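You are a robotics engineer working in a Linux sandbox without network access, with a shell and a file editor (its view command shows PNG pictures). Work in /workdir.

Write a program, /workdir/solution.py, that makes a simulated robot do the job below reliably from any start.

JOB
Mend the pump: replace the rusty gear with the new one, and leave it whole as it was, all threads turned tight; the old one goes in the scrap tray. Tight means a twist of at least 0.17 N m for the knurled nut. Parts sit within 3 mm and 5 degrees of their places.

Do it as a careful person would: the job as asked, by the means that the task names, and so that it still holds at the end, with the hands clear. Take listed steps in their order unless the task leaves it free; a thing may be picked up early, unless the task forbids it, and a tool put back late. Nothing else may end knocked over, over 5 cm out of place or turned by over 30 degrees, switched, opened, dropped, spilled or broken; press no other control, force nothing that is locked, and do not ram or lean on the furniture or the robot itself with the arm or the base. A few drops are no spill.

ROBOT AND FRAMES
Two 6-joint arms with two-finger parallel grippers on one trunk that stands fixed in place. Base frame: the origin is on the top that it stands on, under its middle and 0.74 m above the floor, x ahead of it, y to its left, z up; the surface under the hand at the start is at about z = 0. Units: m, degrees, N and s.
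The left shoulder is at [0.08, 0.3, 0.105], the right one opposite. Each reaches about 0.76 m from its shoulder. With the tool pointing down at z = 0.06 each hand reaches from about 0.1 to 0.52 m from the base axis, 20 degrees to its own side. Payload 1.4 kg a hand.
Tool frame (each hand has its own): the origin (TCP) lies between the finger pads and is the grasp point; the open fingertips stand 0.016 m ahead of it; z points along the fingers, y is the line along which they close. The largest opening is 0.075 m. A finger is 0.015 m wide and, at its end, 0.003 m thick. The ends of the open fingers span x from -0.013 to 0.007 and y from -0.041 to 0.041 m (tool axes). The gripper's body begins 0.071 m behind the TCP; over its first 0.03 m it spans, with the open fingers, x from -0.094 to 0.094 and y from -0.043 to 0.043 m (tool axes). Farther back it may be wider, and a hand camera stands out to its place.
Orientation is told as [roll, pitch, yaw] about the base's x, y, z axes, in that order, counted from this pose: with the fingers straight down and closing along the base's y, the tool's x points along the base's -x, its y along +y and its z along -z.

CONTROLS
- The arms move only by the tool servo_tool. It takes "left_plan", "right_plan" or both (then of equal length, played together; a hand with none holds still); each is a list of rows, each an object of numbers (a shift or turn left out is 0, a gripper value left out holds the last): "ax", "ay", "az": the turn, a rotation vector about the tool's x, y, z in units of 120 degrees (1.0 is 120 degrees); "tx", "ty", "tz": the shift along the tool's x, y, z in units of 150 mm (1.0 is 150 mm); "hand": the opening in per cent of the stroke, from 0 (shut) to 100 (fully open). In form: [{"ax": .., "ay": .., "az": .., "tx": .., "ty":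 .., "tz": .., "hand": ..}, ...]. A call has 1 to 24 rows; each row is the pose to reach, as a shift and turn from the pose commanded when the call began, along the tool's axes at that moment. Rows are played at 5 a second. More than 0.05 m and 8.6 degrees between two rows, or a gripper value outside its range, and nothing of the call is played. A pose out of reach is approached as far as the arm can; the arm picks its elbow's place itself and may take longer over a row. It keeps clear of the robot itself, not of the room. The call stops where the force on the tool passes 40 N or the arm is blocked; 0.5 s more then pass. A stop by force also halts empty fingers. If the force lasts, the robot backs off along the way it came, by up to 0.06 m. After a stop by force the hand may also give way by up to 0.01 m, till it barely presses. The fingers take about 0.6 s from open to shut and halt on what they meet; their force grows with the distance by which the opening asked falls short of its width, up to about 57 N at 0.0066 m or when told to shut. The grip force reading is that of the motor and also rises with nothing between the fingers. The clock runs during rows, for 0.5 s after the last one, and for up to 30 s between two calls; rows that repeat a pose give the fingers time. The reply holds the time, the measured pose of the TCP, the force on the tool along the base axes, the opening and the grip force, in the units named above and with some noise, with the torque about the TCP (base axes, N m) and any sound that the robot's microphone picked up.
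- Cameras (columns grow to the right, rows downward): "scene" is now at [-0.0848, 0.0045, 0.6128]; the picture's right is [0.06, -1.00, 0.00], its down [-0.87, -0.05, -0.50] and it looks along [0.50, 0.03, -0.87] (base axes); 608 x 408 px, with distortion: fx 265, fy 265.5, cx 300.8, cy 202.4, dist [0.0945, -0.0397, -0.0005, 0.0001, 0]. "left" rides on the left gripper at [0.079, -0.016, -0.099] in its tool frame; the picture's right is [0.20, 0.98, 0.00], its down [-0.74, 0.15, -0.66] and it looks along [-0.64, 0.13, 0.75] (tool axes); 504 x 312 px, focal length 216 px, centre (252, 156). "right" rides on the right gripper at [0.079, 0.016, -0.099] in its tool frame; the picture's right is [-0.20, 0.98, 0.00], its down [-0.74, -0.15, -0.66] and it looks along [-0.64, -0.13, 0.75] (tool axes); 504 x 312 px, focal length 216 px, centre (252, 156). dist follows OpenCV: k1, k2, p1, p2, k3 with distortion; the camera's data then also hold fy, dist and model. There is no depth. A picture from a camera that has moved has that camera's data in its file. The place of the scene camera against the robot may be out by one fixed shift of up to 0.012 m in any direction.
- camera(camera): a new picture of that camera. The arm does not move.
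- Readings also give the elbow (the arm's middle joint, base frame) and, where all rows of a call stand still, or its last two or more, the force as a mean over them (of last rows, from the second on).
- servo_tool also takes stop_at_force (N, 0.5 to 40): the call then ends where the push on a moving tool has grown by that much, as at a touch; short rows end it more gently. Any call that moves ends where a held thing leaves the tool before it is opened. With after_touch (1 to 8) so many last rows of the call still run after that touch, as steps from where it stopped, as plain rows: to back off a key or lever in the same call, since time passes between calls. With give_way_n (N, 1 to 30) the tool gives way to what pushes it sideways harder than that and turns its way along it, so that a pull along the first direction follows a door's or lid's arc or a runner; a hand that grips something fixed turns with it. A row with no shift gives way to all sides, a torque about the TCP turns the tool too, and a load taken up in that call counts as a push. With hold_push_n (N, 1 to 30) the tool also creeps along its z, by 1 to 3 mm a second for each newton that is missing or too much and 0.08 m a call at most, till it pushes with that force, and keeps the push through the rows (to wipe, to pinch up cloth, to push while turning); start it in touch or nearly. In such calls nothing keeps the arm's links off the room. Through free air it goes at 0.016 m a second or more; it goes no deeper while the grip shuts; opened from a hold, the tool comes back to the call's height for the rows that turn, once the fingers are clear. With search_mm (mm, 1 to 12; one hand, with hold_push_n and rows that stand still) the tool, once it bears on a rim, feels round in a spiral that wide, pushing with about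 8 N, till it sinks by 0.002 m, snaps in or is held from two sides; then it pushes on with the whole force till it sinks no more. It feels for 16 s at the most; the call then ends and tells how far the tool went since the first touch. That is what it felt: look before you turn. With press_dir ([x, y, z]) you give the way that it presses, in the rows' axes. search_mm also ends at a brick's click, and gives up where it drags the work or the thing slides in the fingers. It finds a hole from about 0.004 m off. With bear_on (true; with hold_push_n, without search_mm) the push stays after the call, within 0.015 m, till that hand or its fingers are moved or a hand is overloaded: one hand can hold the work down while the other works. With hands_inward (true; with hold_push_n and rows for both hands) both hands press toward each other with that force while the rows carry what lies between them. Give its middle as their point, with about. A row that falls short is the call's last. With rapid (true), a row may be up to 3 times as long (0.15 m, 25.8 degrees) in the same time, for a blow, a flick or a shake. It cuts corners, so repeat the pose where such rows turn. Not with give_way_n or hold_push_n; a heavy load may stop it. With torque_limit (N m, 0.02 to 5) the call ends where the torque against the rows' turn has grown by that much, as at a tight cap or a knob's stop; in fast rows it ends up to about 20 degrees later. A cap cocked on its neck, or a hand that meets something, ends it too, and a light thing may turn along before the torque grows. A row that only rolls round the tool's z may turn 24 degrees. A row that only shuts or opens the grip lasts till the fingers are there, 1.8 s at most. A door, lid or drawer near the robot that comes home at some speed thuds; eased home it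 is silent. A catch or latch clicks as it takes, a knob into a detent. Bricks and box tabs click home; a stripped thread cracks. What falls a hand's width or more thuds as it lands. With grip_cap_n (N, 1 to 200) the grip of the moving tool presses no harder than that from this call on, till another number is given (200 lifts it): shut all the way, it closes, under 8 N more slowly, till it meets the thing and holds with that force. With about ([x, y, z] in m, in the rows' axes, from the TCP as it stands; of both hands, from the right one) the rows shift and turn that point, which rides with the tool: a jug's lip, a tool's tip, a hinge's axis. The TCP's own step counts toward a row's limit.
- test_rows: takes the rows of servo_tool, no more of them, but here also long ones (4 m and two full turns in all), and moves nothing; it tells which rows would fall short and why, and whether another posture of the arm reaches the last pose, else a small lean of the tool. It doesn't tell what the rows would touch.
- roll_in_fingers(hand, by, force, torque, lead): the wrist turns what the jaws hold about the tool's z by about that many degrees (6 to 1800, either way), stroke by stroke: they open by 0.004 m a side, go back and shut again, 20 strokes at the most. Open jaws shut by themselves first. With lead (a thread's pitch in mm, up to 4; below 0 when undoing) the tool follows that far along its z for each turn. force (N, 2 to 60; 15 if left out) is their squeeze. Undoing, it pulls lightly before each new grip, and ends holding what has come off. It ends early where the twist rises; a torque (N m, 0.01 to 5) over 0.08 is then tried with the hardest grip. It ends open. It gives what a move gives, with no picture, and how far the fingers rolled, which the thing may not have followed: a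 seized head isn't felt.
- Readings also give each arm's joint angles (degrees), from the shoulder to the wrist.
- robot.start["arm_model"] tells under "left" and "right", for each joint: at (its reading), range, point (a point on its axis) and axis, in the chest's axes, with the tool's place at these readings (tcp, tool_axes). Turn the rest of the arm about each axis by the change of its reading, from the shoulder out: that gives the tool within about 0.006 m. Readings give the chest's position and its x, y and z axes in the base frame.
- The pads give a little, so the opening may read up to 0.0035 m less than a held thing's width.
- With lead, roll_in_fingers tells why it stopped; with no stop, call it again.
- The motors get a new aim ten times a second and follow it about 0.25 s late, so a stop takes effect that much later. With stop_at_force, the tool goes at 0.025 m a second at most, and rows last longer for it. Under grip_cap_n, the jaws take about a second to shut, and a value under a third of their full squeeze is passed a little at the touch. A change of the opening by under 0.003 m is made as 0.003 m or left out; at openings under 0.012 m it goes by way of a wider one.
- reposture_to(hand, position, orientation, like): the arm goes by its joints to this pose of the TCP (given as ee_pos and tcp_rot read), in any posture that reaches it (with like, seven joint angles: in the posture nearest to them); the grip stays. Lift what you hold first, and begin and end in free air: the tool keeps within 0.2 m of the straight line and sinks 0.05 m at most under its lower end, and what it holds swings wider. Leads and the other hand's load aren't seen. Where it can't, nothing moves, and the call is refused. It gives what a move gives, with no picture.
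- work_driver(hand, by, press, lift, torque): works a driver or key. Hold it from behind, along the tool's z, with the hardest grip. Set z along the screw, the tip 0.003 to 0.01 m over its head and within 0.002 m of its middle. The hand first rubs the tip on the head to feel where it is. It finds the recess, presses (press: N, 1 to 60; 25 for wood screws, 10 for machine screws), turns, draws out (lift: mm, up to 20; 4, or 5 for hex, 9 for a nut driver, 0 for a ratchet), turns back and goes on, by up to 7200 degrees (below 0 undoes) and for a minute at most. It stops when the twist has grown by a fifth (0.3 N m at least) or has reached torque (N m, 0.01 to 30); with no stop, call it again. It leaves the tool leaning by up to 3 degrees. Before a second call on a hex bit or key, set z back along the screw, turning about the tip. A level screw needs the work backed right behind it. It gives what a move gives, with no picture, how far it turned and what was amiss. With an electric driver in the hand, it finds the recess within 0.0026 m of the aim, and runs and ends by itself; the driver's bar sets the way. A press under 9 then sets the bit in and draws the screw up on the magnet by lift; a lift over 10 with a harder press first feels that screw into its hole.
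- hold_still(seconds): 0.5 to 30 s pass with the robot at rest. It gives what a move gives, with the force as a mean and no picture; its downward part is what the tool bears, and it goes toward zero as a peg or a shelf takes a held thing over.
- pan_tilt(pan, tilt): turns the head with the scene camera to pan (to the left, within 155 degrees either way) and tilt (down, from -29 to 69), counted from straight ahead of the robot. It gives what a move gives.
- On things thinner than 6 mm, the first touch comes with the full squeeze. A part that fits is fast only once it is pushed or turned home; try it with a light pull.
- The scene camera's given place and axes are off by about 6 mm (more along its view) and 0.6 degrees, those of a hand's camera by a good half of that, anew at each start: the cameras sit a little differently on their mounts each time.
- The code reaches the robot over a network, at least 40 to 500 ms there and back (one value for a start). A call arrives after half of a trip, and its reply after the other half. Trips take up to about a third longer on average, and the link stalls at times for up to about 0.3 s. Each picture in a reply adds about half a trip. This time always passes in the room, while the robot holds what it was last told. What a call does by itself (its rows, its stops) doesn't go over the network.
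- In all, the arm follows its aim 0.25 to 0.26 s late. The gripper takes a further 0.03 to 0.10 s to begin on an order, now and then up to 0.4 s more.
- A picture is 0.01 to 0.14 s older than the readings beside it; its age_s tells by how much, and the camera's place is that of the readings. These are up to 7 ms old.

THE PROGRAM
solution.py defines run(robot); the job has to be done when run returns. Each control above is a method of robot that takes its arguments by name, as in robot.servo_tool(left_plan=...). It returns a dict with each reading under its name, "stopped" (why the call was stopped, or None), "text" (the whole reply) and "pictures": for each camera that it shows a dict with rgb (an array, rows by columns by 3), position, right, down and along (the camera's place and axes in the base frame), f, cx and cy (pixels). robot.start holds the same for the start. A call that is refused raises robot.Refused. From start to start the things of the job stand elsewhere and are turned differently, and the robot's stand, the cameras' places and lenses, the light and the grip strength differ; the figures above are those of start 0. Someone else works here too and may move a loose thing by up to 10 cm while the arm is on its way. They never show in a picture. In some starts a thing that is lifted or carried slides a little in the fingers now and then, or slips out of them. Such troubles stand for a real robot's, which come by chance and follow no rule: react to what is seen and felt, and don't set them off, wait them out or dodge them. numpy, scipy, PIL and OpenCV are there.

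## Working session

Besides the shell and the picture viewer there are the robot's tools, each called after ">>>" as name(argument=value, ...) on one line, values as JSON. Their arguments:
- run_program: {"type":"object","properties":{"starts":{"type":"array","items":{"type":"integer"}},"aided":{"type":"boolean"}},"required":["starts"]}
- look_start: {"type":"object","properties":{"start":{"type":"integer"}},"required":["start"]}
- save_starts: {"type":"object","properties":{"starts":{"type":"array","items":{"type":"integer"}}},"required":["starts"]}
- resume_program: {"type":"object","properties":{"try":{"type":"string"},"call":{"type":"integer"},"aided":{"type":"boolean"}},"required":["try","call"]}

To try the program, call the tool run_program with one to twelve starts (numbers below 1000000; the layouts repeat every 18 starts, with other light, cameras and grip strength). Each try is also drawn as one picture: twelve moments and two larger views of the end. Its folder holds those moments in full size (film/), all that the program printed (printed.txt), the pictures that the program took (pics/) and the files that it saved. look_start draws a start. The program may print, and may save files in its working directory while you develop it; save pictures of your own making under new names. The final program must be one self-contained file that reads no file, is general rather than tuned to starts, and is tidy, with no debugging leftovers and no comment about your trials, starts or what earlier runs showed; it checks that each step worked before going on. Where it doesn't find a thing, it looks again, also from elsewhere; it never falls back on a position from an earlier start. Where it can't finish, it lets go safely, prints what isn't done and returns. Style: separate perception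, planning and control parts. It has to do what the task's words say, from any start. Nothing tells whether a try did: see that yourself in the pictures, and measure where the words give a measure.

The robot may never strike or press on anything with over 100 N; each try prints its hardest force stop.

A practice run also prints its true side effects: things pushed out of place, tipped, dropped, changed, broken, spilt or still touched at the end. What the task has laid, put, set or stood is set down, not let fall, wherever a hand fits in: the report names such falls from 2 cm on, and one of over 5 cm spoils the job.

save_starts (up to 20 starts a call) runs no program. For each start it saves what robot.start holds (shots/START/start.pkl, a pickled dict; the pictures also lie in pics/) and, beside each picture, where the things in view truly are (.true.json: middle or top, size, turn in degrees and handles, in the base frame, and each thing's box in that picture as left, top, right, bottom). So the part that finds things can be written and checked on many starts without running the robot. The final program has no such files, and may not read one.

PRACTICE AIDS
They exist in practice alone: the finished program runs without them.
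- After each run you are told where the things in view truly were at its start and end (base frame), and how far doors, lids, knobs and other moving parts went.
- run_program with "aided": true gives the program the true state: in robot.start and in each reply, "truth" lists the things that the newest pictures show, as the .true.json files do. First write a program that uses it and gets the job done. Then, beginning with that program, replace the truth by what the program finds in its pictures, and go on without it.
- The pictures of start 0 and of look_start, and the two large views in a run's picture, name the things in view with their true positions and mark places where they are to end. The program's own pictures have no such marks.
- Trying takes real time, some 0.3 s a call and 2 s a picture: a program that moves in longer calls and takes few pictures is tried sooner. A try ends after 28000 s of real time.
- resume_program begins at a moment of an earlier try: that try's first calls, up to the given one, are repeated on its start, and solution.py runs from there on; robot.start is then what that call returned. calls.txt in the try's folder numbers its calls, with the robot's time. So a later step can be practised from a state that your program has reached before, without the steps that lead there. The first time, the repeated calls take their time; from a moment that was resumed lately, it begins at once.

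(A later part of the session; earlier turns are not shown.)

```bash
cd /workdir; wc -l src/*.py; ls runs | tail -20; df -h . | tail -1
```

```text
   115 src/a_math.py
   147 src/b_shapes.py
   313 src/c_models.py
   232 src/d_view.py
   175 src/d_z_find.py
   187 src/d_z_lying.py
   129 src/e_arm.py
   190 src/f_hand.py
   254 src/g_plan.py
   118 src/h1_carrier.py
   214 src/h2_scout.py
   126 src/h3_handler.py
   270 src/h4_mechanic.py
    69 src/i_job.py
  2539 total
027_start22
027_start26
027_start27
027_start29
027_start32
027_start33
027_start34
027_start35
028_start0
028_start10
028_start12
028_start13
028_start15
028_start16
028_start19
028_start4
028_start5
028_start6
028_start7
028_start9
/dev/vda        252G  4.1G   78G   5% /
```

```bash
cd /workdir; cat src/a_math.py src/b_shapes.py src/c_models.py
```

```text
import itertools
from collections import Counter, namedtuple
from contextlib import suppress
from functools import cached_property, lru_cache, partial

import cv2
import numpy as np
from scipy.spatial.transform import Rotation

MM = 0.001
DEG = np.pi / 180
UP = np.array([0.0, 0.0, 1.0])


# ======================================================================================
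# Poses (4 x 4 matrices)
# ======================================================================================

def pose(position=(0, 0, 0), rotation=None):
    T = np.eye(4)
    T[:3, 3] = position
    if rotation is not None:
        T[:3, :3] = rotation
    return T


def turn(vector):
    return cv2.Rodrigues(np.asarray(vector, float))[0]


def turn_vector(rotation):
    return Rotation.from_matrix(rotation).as_rotvec()


def spin(angle):
    """Pose that only turns about z."""
    return pose(rotation=turn([0, 0, angle]))


def inv(T):
    return pose(-T[:3, :3].T @ T[:3, 3], T[:3, :3].T)


def apply(T, points):
    return np.asarray(points, float) @ T[:3, :3].T + T[:3, 3]


def twist_pose(twist):
    return pose(twist[:3], turn(twist[3:]))


def gap(A, B):
    """Shift and turn (in the common frame's axes) that lead from pose A to pose B."""
    return np.r_[B[:3, 3] - A[:3, 3], turn_vector(B[:3, :3] @ A[:3, :3].T)]


def moved(T, shift=(0, 0, 0), by=(0, 0, 0)):
    """The pose shifted, and turned about its own origin, in the common frame's axes."""
    return pose(T[:3, 3] + shift, turn(by) @ T[:3, :3])


def yaw_of(T):
    return np.arctan2(T[1, 0] - T[0, 1], T[0, 0] + T[1, 1])


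def tilt_of(T):
    return np.arccos(np.clip(T[2, 2], -1, 1))


def level(T, height=None):
    """The pose without its tilt, and at this height if one is given."""
    return pose([*T[:2, 3], T[2, 3] if height is None else height]) @ spin(yaw_of(T))


def wrap(angle, period=2 * np.pi):
    return (angle + period / 2) % period - period / 2


def norm(vector):
    return float(np.linalg.norm(vector))


def is_near(A, B, distance, angle):
    change = gap(A, B)
    return norm(change[:3]) < distance and norm(change[3:]) < angle


def angle_between(first, second):
    return np.arccos(np.clip(first @ second, -1, 1))


def unit(vectors):
    return vectors / np.maximum(np.linalg.norm(vectors, axis=-1, keepdims=True), 1e-12)


TOOL_DOWN = np.diag([-1.0, 1.0, -1.0])


def pointing_down(position, yaw, pitch=0.0):
    """A tool pose with the fingers down, turned about the vertical and pitched about their closing line."""
    return pose(position, turn(UP * yaw) @ TOOL_DOWN @ turn([0, pitch, 0]))


def heading(tool):
    return yaw_of(tool[:3, :3] @ TOOL_DOWN)


def backed(tool, distance):
    return tool @ pose([0, 0, -distance])


def read_pose(reply, side):
    """A hand's pose as its readings give it."""
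    turned = Rotation.from_euler('xyz', reply[side + '_tcp_rot'], degrees=True).as_matrix()
    return pose(reply[side + '_ee_pos'], turned @ TOOL_DOWN)


# ======================================================================================
# Perception: shapes made of lofts, whose edges can be looked for in a picture
# ======================================================================================

def circle(radius, sides=24, centre=(0, 0), phase=0.0):
    angle = phase + np.arange(sides) * 2 * np.pi / sides
    return np.c_[np.cos(angle), np.sin(angle)] * radius + centre


def rounded(discs, steps=4):
    """Convex outline drawn round discs (x, y, radius) that are listed anticlockwise."""
    discs = np.array(discs, float)
    step = np.roll(discs, -1, 0) - discs
    leave = np.arctan2(step[:, 1], step[:, 0]) - np.arccos(-step[:, 2] / np.hypot(step[:, 0], step[:, 1]))
    points = []
    for (x, y, radius), first, last in zip(discs, np.roll(leave, 1), leave):
        angle = first + np.linspace(0, (last - first) % (2 * np.pi), steps + 1)
        points.append(np.c_[x + radius * np.cos(angle), y + radius * np.sin(angle)])
    return np.vstack(points)


def box(half_x, half_y, centre=(0, 0)):
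    return np.array([(half_x, -half_y), (half_x, half_y), (-half_x, half_y), (-half_x, -half_y)]) + centre


def toothed(teeth, flank):
    """Outline of a wheel with a tooth on +x; flank lists (radius, half width) from root to tip."""
    flank = np.array(flank, float)
    half = np.arcsin(flank[:, 1] / flank[:, 0])
    angle = (np.arange(teeth)[:, None] * 2 * np.pi / teeth + np.r_[-half, half[::-1]]).ravel()
    radius = np.tile(np.r_[flank[:, 0], flank[::-1, 0]], teeth)
    return np.c_[np.cos(angle), np.sin(angle)] * radius[:, None]


class Loft:
    """A solid between rings of corners (in mm). `show` names the edges worth looking for:
    t(op), b(ottom), s(ides). A hole only has the rim of its top; `hides` solids block the view."""

    def __init__(self, rings, show='tbs', hides=True, hole=False, weight=1.0):
        self.rings = np.array(rings, float) * MM
        self.show, self.hides, self.hole, self.weight = show, hides and not hole, hole, weight

    def at(self, T):
        return Loft(apply(T, self.rings) / MM, self.show, self.hides, self.hole, self.weight)

    def faces(self):
        low, high = self.rings[:-1], self.rings[1:]
        sides = unit(np.cross(np.roll(high, -1, 1) - low, high - np.roll(low, -1, 1)))
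        caps = [unit(np.cross(ring, np.roll(ring, -1, 0)).sum(0)) for ring in self.rings[[0, -1]]]
        return sides, -caps[0], caps[1]

    def planes(self):
        sides, bottom, top = self.faces()
        normals = np.vstack([sides.reshape(-1, 3), bottom, top])
        return np.c_[normals, -(self.rings.reshape(-1, 3) @ normals.T).max(0)]

    def edges(self):
        """Rows of: both ends, and the normals of the two faces that meet there."""
        sides, bottom, top = self.faces()
        rings, count, rows = self.rings, self.rings.shape[1], []
        for letter, ring, side, cap in (('b', rings[0], sides[0], bottom), ('t', rings[-1], sides[-1], top)):
            if letter in self.show:
                rows.append(np.c_[ring, np.roll(ring, -1, 0), -side if self.hole else side, np.tile(cap, (count, 1))])
        if 's' in self.show:
            rows += [np.c_[rings[k], rings[k + 1], sides[k], np.roll(sides[k], 1, 0)] for k in range(len(sides))]
        return np.vstack(rows) if rows else np.zeros((0, 12))


def prism(outline, bottom, top, **options):
    return Loft([np.c_[outline, np.full(len(outline), z)] for z in (bottom, top)], **options)


def hole(outline, top, **options):
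    return prism(outline, top - 1, top, show='t', hole=True, **options)


def pipe(outline, first_x, last_x, **options):
    """A prism along x with an outline in (y, z)."""
    return Loft([np.c_[np.full(len(outline), x), outline] for x in (first_x, last_x)], **options)


class Shape:
    """A rigid body: points along its edges, and the convex solids that hide what is behind them."""

    def __init__(self, lofts, spacing=1.5 * MM):
        self.lofts = lofts
        edges = [loft.edges() for loft in lofts]
        weight = np.concatenate([np.full(len(rows), loft.weight) for rows, loft in zip(edges, lofts)])
        edges = np.vstack(edges)
        run = edges[:, 3:6] - edges[:, :3]
        length = np.linalg.norm(run, axis=1)
        counts = np.ceil(length / spacing).astype(int)
        owner = np.repeat(np.arange(len(edges)), counts)
        share = np.concatenate([(np.arange(n) + 0.5) / max(n, 1) for n in counts])
        self.points = edges[owner, :3] + run[owner] * share[:, None]
        self.steps = run[owner] / counts[owner, None]
        self.faces = edges[owner, 6:].reshape(-1, 2, 3)
        self.crease = np.einsum('ij,ij->i', self.faces[:, 0], self.faces[:, 1]) < 0.7
        self.weights = weight[owner]
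        self.corners = np.vstack([loft.rings.reshape(-1, 3) for loft in lofts])
        self.bounds = self.corners.min(0), self.corners.max(0)
        self.solids = []
        for loft in lofts:
            if loft.hides:
                corners = loft.rings.reshape(-1, 3)
                middle = (corners.min(0) + corners.max(0)) / 2
                self.solids.append((loft.planes(), middle, np.linalg.norm(corners - middle, axis=1).max()))

    @cached_property
    def skin(self):
        """Points on all of its edges, for keeping clear of other bodies."""
        points = Shape([Loft(loft.rings / MM) for loft in self.lofts if not loft.hole], 4 * MM).points
        return points[np.unique(np.round(points / (3 * MM)), axis=0, return_index=True)[1]]

    def distances(self, points):
        """About how far each point (in the shape's frame) is from its solids."""
        return np.min([(points @ planes[:, :3].T + planes[:, 3]).max(1) for planes, _, _ in self.solids], 0)

    def distance(self, points, limit):
        """About how near the points (in the shape's frame) come to its solids, `limit` at most."""
        points = points[((points > self.bounds[0] - max(limit, 0)) & (points < self.bounds[1] + max(limit, 0))).all(1)]
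        if not len(points):
            return limit
        for planes, middle, radius in self.solids:
            near = points[((points - middle) ** 2).sum(1) < (radius + max(limit, 0)) ** 2]
            if len(near):
                limit = min(limit, (near @ planes[:, :3].T + planes[:, 3]).max(1).min())
        return limit

    def hides(self, eye, points, grow):
        """Which points (in the shape's frame) can't be seen from the eye, the solids grown by so much."""
        hidden = np.zeros(len(points), bool)
        rays = points - eye
        ways = unit(rays)
        for planes, middle, radius in self.solids:
            along = ways @ (middle - eye)
            near = np.flatnonzero(~hidden & (norm(middle - eye) ** 2 - along ** 2 < (radius + abs(grow)) ** 2))
            if len(near):
                slope = rays[near] @ planes[:, :3].T
                slope[np.abs(slope) < 1e-12] = 1e-12
                crossing = (grow - planes[:, 3] - planes[:, :3] @ eye) / slope
                enter = np.where(slope < 0, crossing, 0).max(1)
                leave = np.where(slope > 0, crossing, 1).min(1)
                hidden[near] = (enter < np.minimum(leave, 1))
        return hidden


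# ======================================================================================
# Perception: the things of the job (mm). A part's frame is at the middle of its underside;
# the pump's frame is on the bench under its middle, y toward the drive shaft.
# ======================================================================================

def lozenge(half_width, shoulder, shoulder_radius, end, end_radius):
    x = half_width - shoulder_radius
    return rounded([(x, -shoulder, shoulder_radius), (x, shoulder, shoulder_radius), (0, end, end_radius),
                    (-x, shoulder, shoulder_radius), (-x, -shoulder, shoulder_radius), (0, -end, end_radius)], 5)


QUADRANTS = ((1, -1), (1, 1), (-1, 1), (-1, -1))
FOOT_Y = {'left': 0.3, 'right': -0.3}
STUD_Y, SHAFT_Y = 50.0, 15.0
BODY_OUTLINE = lozenge(25.1, 22.6, 19, 50.4, 13)
GEAR_OUTLINE = toothed(10, [(11.3, 2.4), (15, 2.25), (17.8, 0.85)])


def cavity_outline(radius):
    angle = np.linspace(-1, 1, 25)[:-1] * (np.pi - np.arccos(SHAFT_Y / radius))
    half = np.c_[-radius * np.sin(angle), SHAFT_Y + radius * np.cos(angle)]
    return np.vstack([half, -half])


def housing_lofts():
    return [
        prism(rounded([(57 * a, 87.2 * b, 8) for a, b in QUADRANTS]), 0, 6.8),
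        *[prism(circle(5.9, 6, (52.3 * a, 82.5 * b), np.pi / 2), 6.8, 10.5, show='t') for a, b in QUADRANTS],
        prism(box(39.9, 33.8), 6.8, 14),
        *[prism(circle(3.9, 6, (33.2 * a, 26.2 * b), np.pi / 2), 14, 16.8, show='t') for a, b in QUADRANTS],
        prism(BODY_OUTLINE, 6.8, 45.7, hides=False),
        prism(BODY_OUTLINE, 6.8, 44, show=''),
        hole(cavity_outline(18.2), 45.7),
        *[prism(circle(3.5, 16, (0, y)), 45.7, 73.2) for y in (STUD_Y, -STUD_Y)],
        prism(circle(5.9, 20, (0, SHAFT_Y)), 45.7, 75.5),
        prism(circle(4.7, 20, (0, SHAFT_Y)), 75.5, 84.3, show='ts'),
        pipe(circle(9, 16, (0, 26.2)), -40.2, 38.2, show='s'),
        pipe(circle(9.05, 6, (0, 26.2)), -48, -40.2),
        pipe(circle(9.7, 6, (0, 26.2)), 38.2, 44.7),
        pipe(circle(5, 12, (0, 26.2)), 44.7, 59.7)]


def teeth_lofts():
    return [prism(GEAR_OUTLINE, 0, 19.9, show='t', hides=False),
            prism(GEAR_OUTLINE, 0, 19.9, show='bs', hides=False, weight=0.5),
            prism(circle(11.3, 10, phase=np.pi / 10), 0, 19.9, show=''),
            *[prism(GEAR_OUTLINE[6 * k:6 * k + 6], 0, 19.9, show='') for k in range(10)]]


def gear_lofts():
    return [*teeth_lofts(), prism(circle(5.9), 19.9, 33.2)]


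def plate_lofts():
    return [prism(lozenge(28.2, 24.8, 7.7, 50.2, 13.3), 0, 4.6),
            *[hole(circle(radius, 20, (0, sign * y)), 4.6)
              for radius, y in ((4.5, STUD_Y), (6.2, SHAFT_Y)) for sign in (1, -1)]]


def cover_lofts():
    return [prism(BODY_OUTLINE, 0, 9.6),
            prism(circle(11.9, 24, (0, SHAFT_Y)), 9.6, 21.5),
            prism(circle(9, 24, (0, -SHAFT_Y)), 9.6, 15.5),
            hole(circle(6, 20, (0, SHAFT_Y)), 21.5),
            *[hole(circle(4.3, 20, (0, y)), 9.6) for y in (STUD_Y, -STUD_Y)]]


def nut_lofts():
    return [prism(circle(8.7), 0, 12.4, show='bs'), prism(circle(12.95, 32), 12.4, 23.9), hole(circle(4.1, 16), 23.9)]


def sprocket_lofts():
    return [prism(circle(10.65), 0, 10.2),
            hole(circle(5, 20), 10.2),
            prism(toothed(12, [(13.9, 2.6), (17.75, 0.9)]), 3, 6.9, show='t', hides=False),
            prism(circle(14.5, 12), 3, 6.6, show='')]


def rest_lofts():
    return [prism(box(80.2, 55.2), 0, 6.7), *[prism(box(76, 3.8, (0, y)), 6.7, 17) for y in (32.3, -32.3)]]


def tray_lofts():
    walls = [box(75, 1.5, (0, 58.5 * sign)) for sign in (1, -1)] + [box(1.5, 60, (73.5 * sign, 0)) for sign in (1, -1)]
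    return [prism(box(75, 60), 0, 30, hides=False), hole(box(72, 57), 30), *[prism(wall, 0, 30, show='') for wall in walls]]


def leaflet_lofts():
    """The leaflet's stand; its frame is at the middle of its front foot, x toward its back."""
    return [Loft([np.c_[box(97, 211, (97, 0)), np.zeros(4)], np.c_[box(5, 211, (130, 0)), np.full(4, 265)]])]


def finger_lofts(sign):
    """A finger whose pad is at y = 0 of the tool frame; sections are (z, back x, front x, inner y, outer y)."""
    sections = [(16, -3.6, 6.3, 0.1, 2.8), (8.65, -10, 6.7, -0.1, 3.9), (-11.15, -27.4, 7.1, 0.7, 7.1),
                (-49.3, -59.6, 8.4, 2.6, 21.7), (-65, -55, 8, 4, 25)]
    rings = []
    for z, back, front, inner, outer in sections:
        low, high = sorted((sign * inner, sign * outer))
        rings.append([(front, low, z), (front, high, z), (back, high, z), (back, low, z)])
    return [Loft([rings[k + 1], rings[k]], show=show) for k, show in enumerate(('ts', 's', 's', ''))]


def placed(lofts, T):
    return [loft.at(T) for loft in lofts]


PALM = [prism(box(52, 68, (-41, 0)), -110, -63, show=''),
        prism(box(96, 44), -135, -100, show='', hides=False),
        prism(box(17, 35, (79, 0)), -116, -82, show='', hides=False)]


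@lru_cache(maxsize=64)
def gripper_shape(opening):
    return Shape([*placed(finger_lofts(-1), pose([0, -opening / 2, 0])),
                  *placed(finger_lofts(1), pose([0, opening / 2, 0])), *PALM])


def limb(first, last, radius):
    """A rough round bar between two points (all in m)."""
    run = np.asarray(last) - first
    axis = np.cross(UP, unit(run))
    T = pose(first, turn(unit(axis) * np.arctan2(norm(axis), unit(run)[2])))
    return prism(circle(radius / MM, 8), -0.6 * radius / MM, (norm(run) + 0.6 * radius) / MM).at(T)


def robot_shape(reply, sides):
    """The robot's mast, its arms' feet, and these arms as far as their grippers, in the base frame."""
    lofts = [prism(circle(55, 8), 0, 60), limb([0, 0, 0.06], [-0.1, 0, 0.4], 0.035)]
    for y in FOOT_Y.values():
        lofts += [prism(box(45, 105, (60, y / MM)), 0, 10), limb([0.06, y, 0], [0.06, y, 0.1], 0.06)]
    for side in sides:
        tool, elbow = read_pose(reply, side), reply[side + '_elbow']
        wrist = apply(tool, [-0.044, 0, -0.2])
        lofts += [limb([0.08, FOOT_Y[side], 0.105], elbow, 0.045), limb(elbow, wrist, 0.055),
                  limb(wrist, apply(tool, [-0.044, 0, -0.1]), 0.06), prism(box(45, 50, (-25, 0)), -70, 20).at(tool)]
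    return Shape(lofts, 20 * MM)


STEEL, RUST, BRASS, BLUE = (-0.17, -0.22), (0.2, 0), (0.04, 0.42), (-0.46, -0.5)
RED, TAN, WHITE = (0.72, -0.05), (0.02, 0.14), (-0.18, -0.25)


class Thing:
    """`tint` is its (red, yellow) against the bench's wood; it looks the same after a turn by `period` degrees; it
    counts as seen where a fit scores `good_fit`."""

    def __init__(self, name, lofts, tint, period=360, good_fit=0.33, spacing=1.5 * MM):
        self.name, self.lofts, self.period, self.good_fit = name, lofts, period * DEG, good_fit
        self.tint, self.is_steel = np.array(tint), tint == STEEL
        self.shape = Shape(lofts, spacing)
        corners = self.shape.corners
        self.half = np.abs(corners[:, :2]).max(0)
        self.radius, self.height = np.hypot(*corners[:, :2].T).max(), corners[:, 2].max()
        self.middle = np.array([0, 0, self.height / 2])
        self.place = None
        self.fallen = False         # whether it may lie otherwise than upright
        self.leads = []             # points (x, y) where it may be, before it has been seen

    def put_at(self, place):
        self.place = place if self.fallen and tilt_of(place) > 3 * DEG else level(place)

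    def turned_like(self, place, other):
        """Of the poses that look the same as `place`, the one nearest to `other`."""
        yaw = yaw_of(inv(place) @ other)
        return place @ spin(yaw - wrap(yaw, self.period) if self.period else yaw)


class Pinch:
    """A way to hold a part (mm): the fingers close along its x (a round part's: any radius) or its z on a point
    where it is `width` wide, and which then lies `depth` ahead of the TCP."""

    def __init__(self, point, axis, width, depth):
        self.point, self.axis, self.width, self.depth = np.array(point) * MM, axis, width * MM, depth * MM
        self.wide, self.snug = self.width + 15 * MM, self.width + 9 * MM       # openings with much and with little room
        self.tcp = self.point + UP * self.depth                                # for a tool that points straight down

    def fits(self, opening):
        """Whether shut fingers that stand so far apart can be holding it."""
        return max(0.4 * MM, self.width - 5.5 * MM) < opening < self.width + 2 * MM


class Part(Thing):
    """A part of the pump (mm and degrees). `seat` is its place there, which fits it again after a turn by `key`; it
    enters with its underside at the height `mouth`, in the first of its pinches, the tool best at the heading
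    `approach`. Turned over about the height `waist` it looks much the same, and quite the same if `two_faced`."""

    def __init__(self, name, lofts, tint, period, good_fit, seat, key, mouth, approach, pinches, waist, two_faced=False):
        super().__init__(name, lofts, tint, period, good_fit)
        self.seat, self.key, self.mouth, self.approach = pose(np.array(seat) * MM), key * DEG, mouth * MM, approach * DEG
        self.pinches = [Pinch(*values) for values in pinches]
        self.pinch = self.pinches[0]
        self.turned_over = pose(UP * 2 * waist * MM, np.diag([-1.0, 1.0, -1.0]))
        self.is_round, self.two_faced = period < 90, two_faced
        self.mounted, self.rise = True, 0.0     # whether it is on its pins, and how far above its seat if not on it
        self.last_at = None                     # where its middle last was, while it has no place
        self.misses = []                        # where the fingers did not find it

    def lose(self, place):
        self.mounted, self.fallen, self.place, self.last_at = False, True, None, apply(place, self.middle)
        self.key = min(self.key, self.period or self.key)

    @property
    def is_lost(self):
        return self.fallen and self.place is None

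    def mount(self, rise, tilt=0.0):
        self.mounted, self.fallen, self.place = True, False, None
        self.rise = 0.0 if rise < 2 * MM and tilt < 3.5 * DEG else max(rise, 2 * MM)


def gear(name, tint):
    return Part(name, gear_lofts(), tint, period=36, good_fit=0.34, seat=(0, -SHAFT_Y, 26), key=36, mouth=46, approach=-36,
                pinches=[((0, 0, 27), 'x', 12, 10.5), ((0, 0, 10), 'x', 35, 7), ((0, 0, 16.6), 'z', 33.2, 7)], waist=10)


def wear_plate():
    pinches = [((0, y, 2.3), 'x', 56.5, 7.5) for y in (0, 14, -14)]
    pinches += [((x, y, 2.3), 'z', 4.6, 8) for x, y in ((20, 0), (-20, 0), (0, 35), (0, -35))]
    return Part('wear plate', plate_lofts(), BRASS, period=180, good_fit=0.5, seat=(0, 0, 46), key=180, mouth=86,
                approach=-90, pinches=pinches, waist=2.3, two_faced=True)


def cover():
    pinches = [((0, y, 5), 'x', 50.5, 12.5) for y in (3, 14, -14)]
    pinches += [((x, y, 4.8), 'z', 9.6, 10) for x, y in ((19, 0), (-19, 0), (0, 42), (0, -42))]
    return Part('cover', cover_lofts(), BLUE, period=360, good_fit=0.45, seat=(0, 0, 51), key=360, mouth=86,
                approach=-90, pinches=pinches, waist=4.8)


def nut(name, y):
    return Part(name, nut_lofts(), STEEL, period=0, good_fit=0.48, seat=(0, y, 61), key=15, mouth=73.5, approach=60,
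                pinches=[((0, 0, 18), 'x', 25.5, 10), ((0, 0, 6), 'x', 17.4, 10), ((0, 0, 12), 'z', 23.9, 7)],
                waist=18.15)


def sprocket():
    return Part('sprocket', sprocket_lofts(), STEEL, period=30, good_fit=0.35, seat=(0, SHAFT_Y, 74), key=360, mouth=86,
                approach=-90, pinches=[((0, 0, 5), 'x', 34.5, 11), ((0, 0, 5.1), 'z', 10.2, 7)], waist=5.1, two_faced=True)


SPROCKET_HUB = Pinch((0, 0, 8.6), 'x', 21.3, 14.6)      # the fingertips stand on the teeth, so they cannot slide down


class Bench:
    """What is known to stand where. A part is mounted in the pump, or has a place, or is in the hand or lost."""

    def __init__(self):
        self.old_gear, self.new_gear = gear('rusty gear', RUST), gear('new gear', STEEL)
        self.plate, self.cover, self.sprocket = wear_plate(), cover(), sprocket()
        self.nuts = [nut('first nut', STUD_Y), nut('second nut', -STUD_Y)]
        self.parts = [self.old_gear, self.new_gear, self.plate, self.cover, *self.nuts, self.sprocket]
        self.new_gear.mounted = False
        self.shapes = {}
        self.pump = Thing('pump', self.pump_shape().lofts, BLUE)
        self.pump_mean = None       # the pump's pose over all sightings; pump.place is that of the latest
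        self.drive_gear = Thing('drive gear', teeth_lofts(), STEEL, 36)
        self.tray = Thing('scrap tray', tray_lofts(), RED, 180, 0.38, 3 * MM)
        self.rest = Thing('ribbed rest', rest_lofts(), TAN, 180, 0.35, 3 * MM)
        self.leaflet = Thing('leaflet', leaflet_lofts(), WHITE, spacing=20 * MM)
        self.robot = []
        self.shunned = []           # points (x, y) where a part could not be set down

    def pump_shape(self, without=None):
        """The housing with what is mounted on it."""
        parts = [part for part in self.parts[2:] if part.mounted and part is not without]
        key = tuple(part.name for part in parts)
        if key not in self.shapes:
            self.shapes[key] = Shape(housing_lofts() + [loft for part in parts for loft in placed(part.lofts, part.seat)])
        return self.shapes[key]

    def loose_things(self, without=None):
        return [thing for thing in (self.tray, self.rest, *(part for part in self.parts if not part.mounted))
                if thing.place is not None and thing is not without]

    def loose_parts(self, without=None):
        return [thing for thing in self.loose_things(without) if thing in self.parts]

    def supports(self, without=None):
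        """(shape, pose) of everything on which a part could lie."""
        pump = [] if self.pump.place is None or without is self.pump else [(self.pump_shape(without), self.pump.place)]
        return pump + [(thing.shape, thing.place) for thing in self.loose_things(without)]

    def walls(self):
        return self.robot + ([] if self.leaflet.place is None else [(self.leaflet.shape, self.leaflet.place)])

    def bodies(self, without=None):
        """(shape, pose) of everything that is in the way."""
        return self.supports(without) + self.walls()

    def adopt(self, part, place):
        """Notes where a lost part has been found, which may be on its own pins."""
        seat = self.pump.place @ part.seat
        error = gap(seat, part.turned_like(place, seat))
        if (norm(error[:2]) < 3.5 * MM and -4 * MM < error[2] < part.mouth - part.seat[2, 3]
                and norm(error[3:5]) < 8 * DEG and (part.is_round or abs(error[5]) < 5 * DEG)):
            part.mount(error[2], norm(error[3:5]))
        else:
            part.put_at(place)

    def lies_on_pump(self, part):
        if part.place is None:
            return False
        x, y, z = np.abs(apply(inv(self.pump.place) @ part.place, part.shape.skin)).T / MM
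        return bool(((x < 50) & (y < 90) & (z > 35)).any())

    def in_tray(self, part):
        if part.place is None or self.tray.place is None:
            return False
        middle = apply(inv(self.tray.place) @ part.place, part.middle)
        return bool((np.abs(middle) < (*(self.tray.half - 10 * MM), self.tray.height)).all())
```

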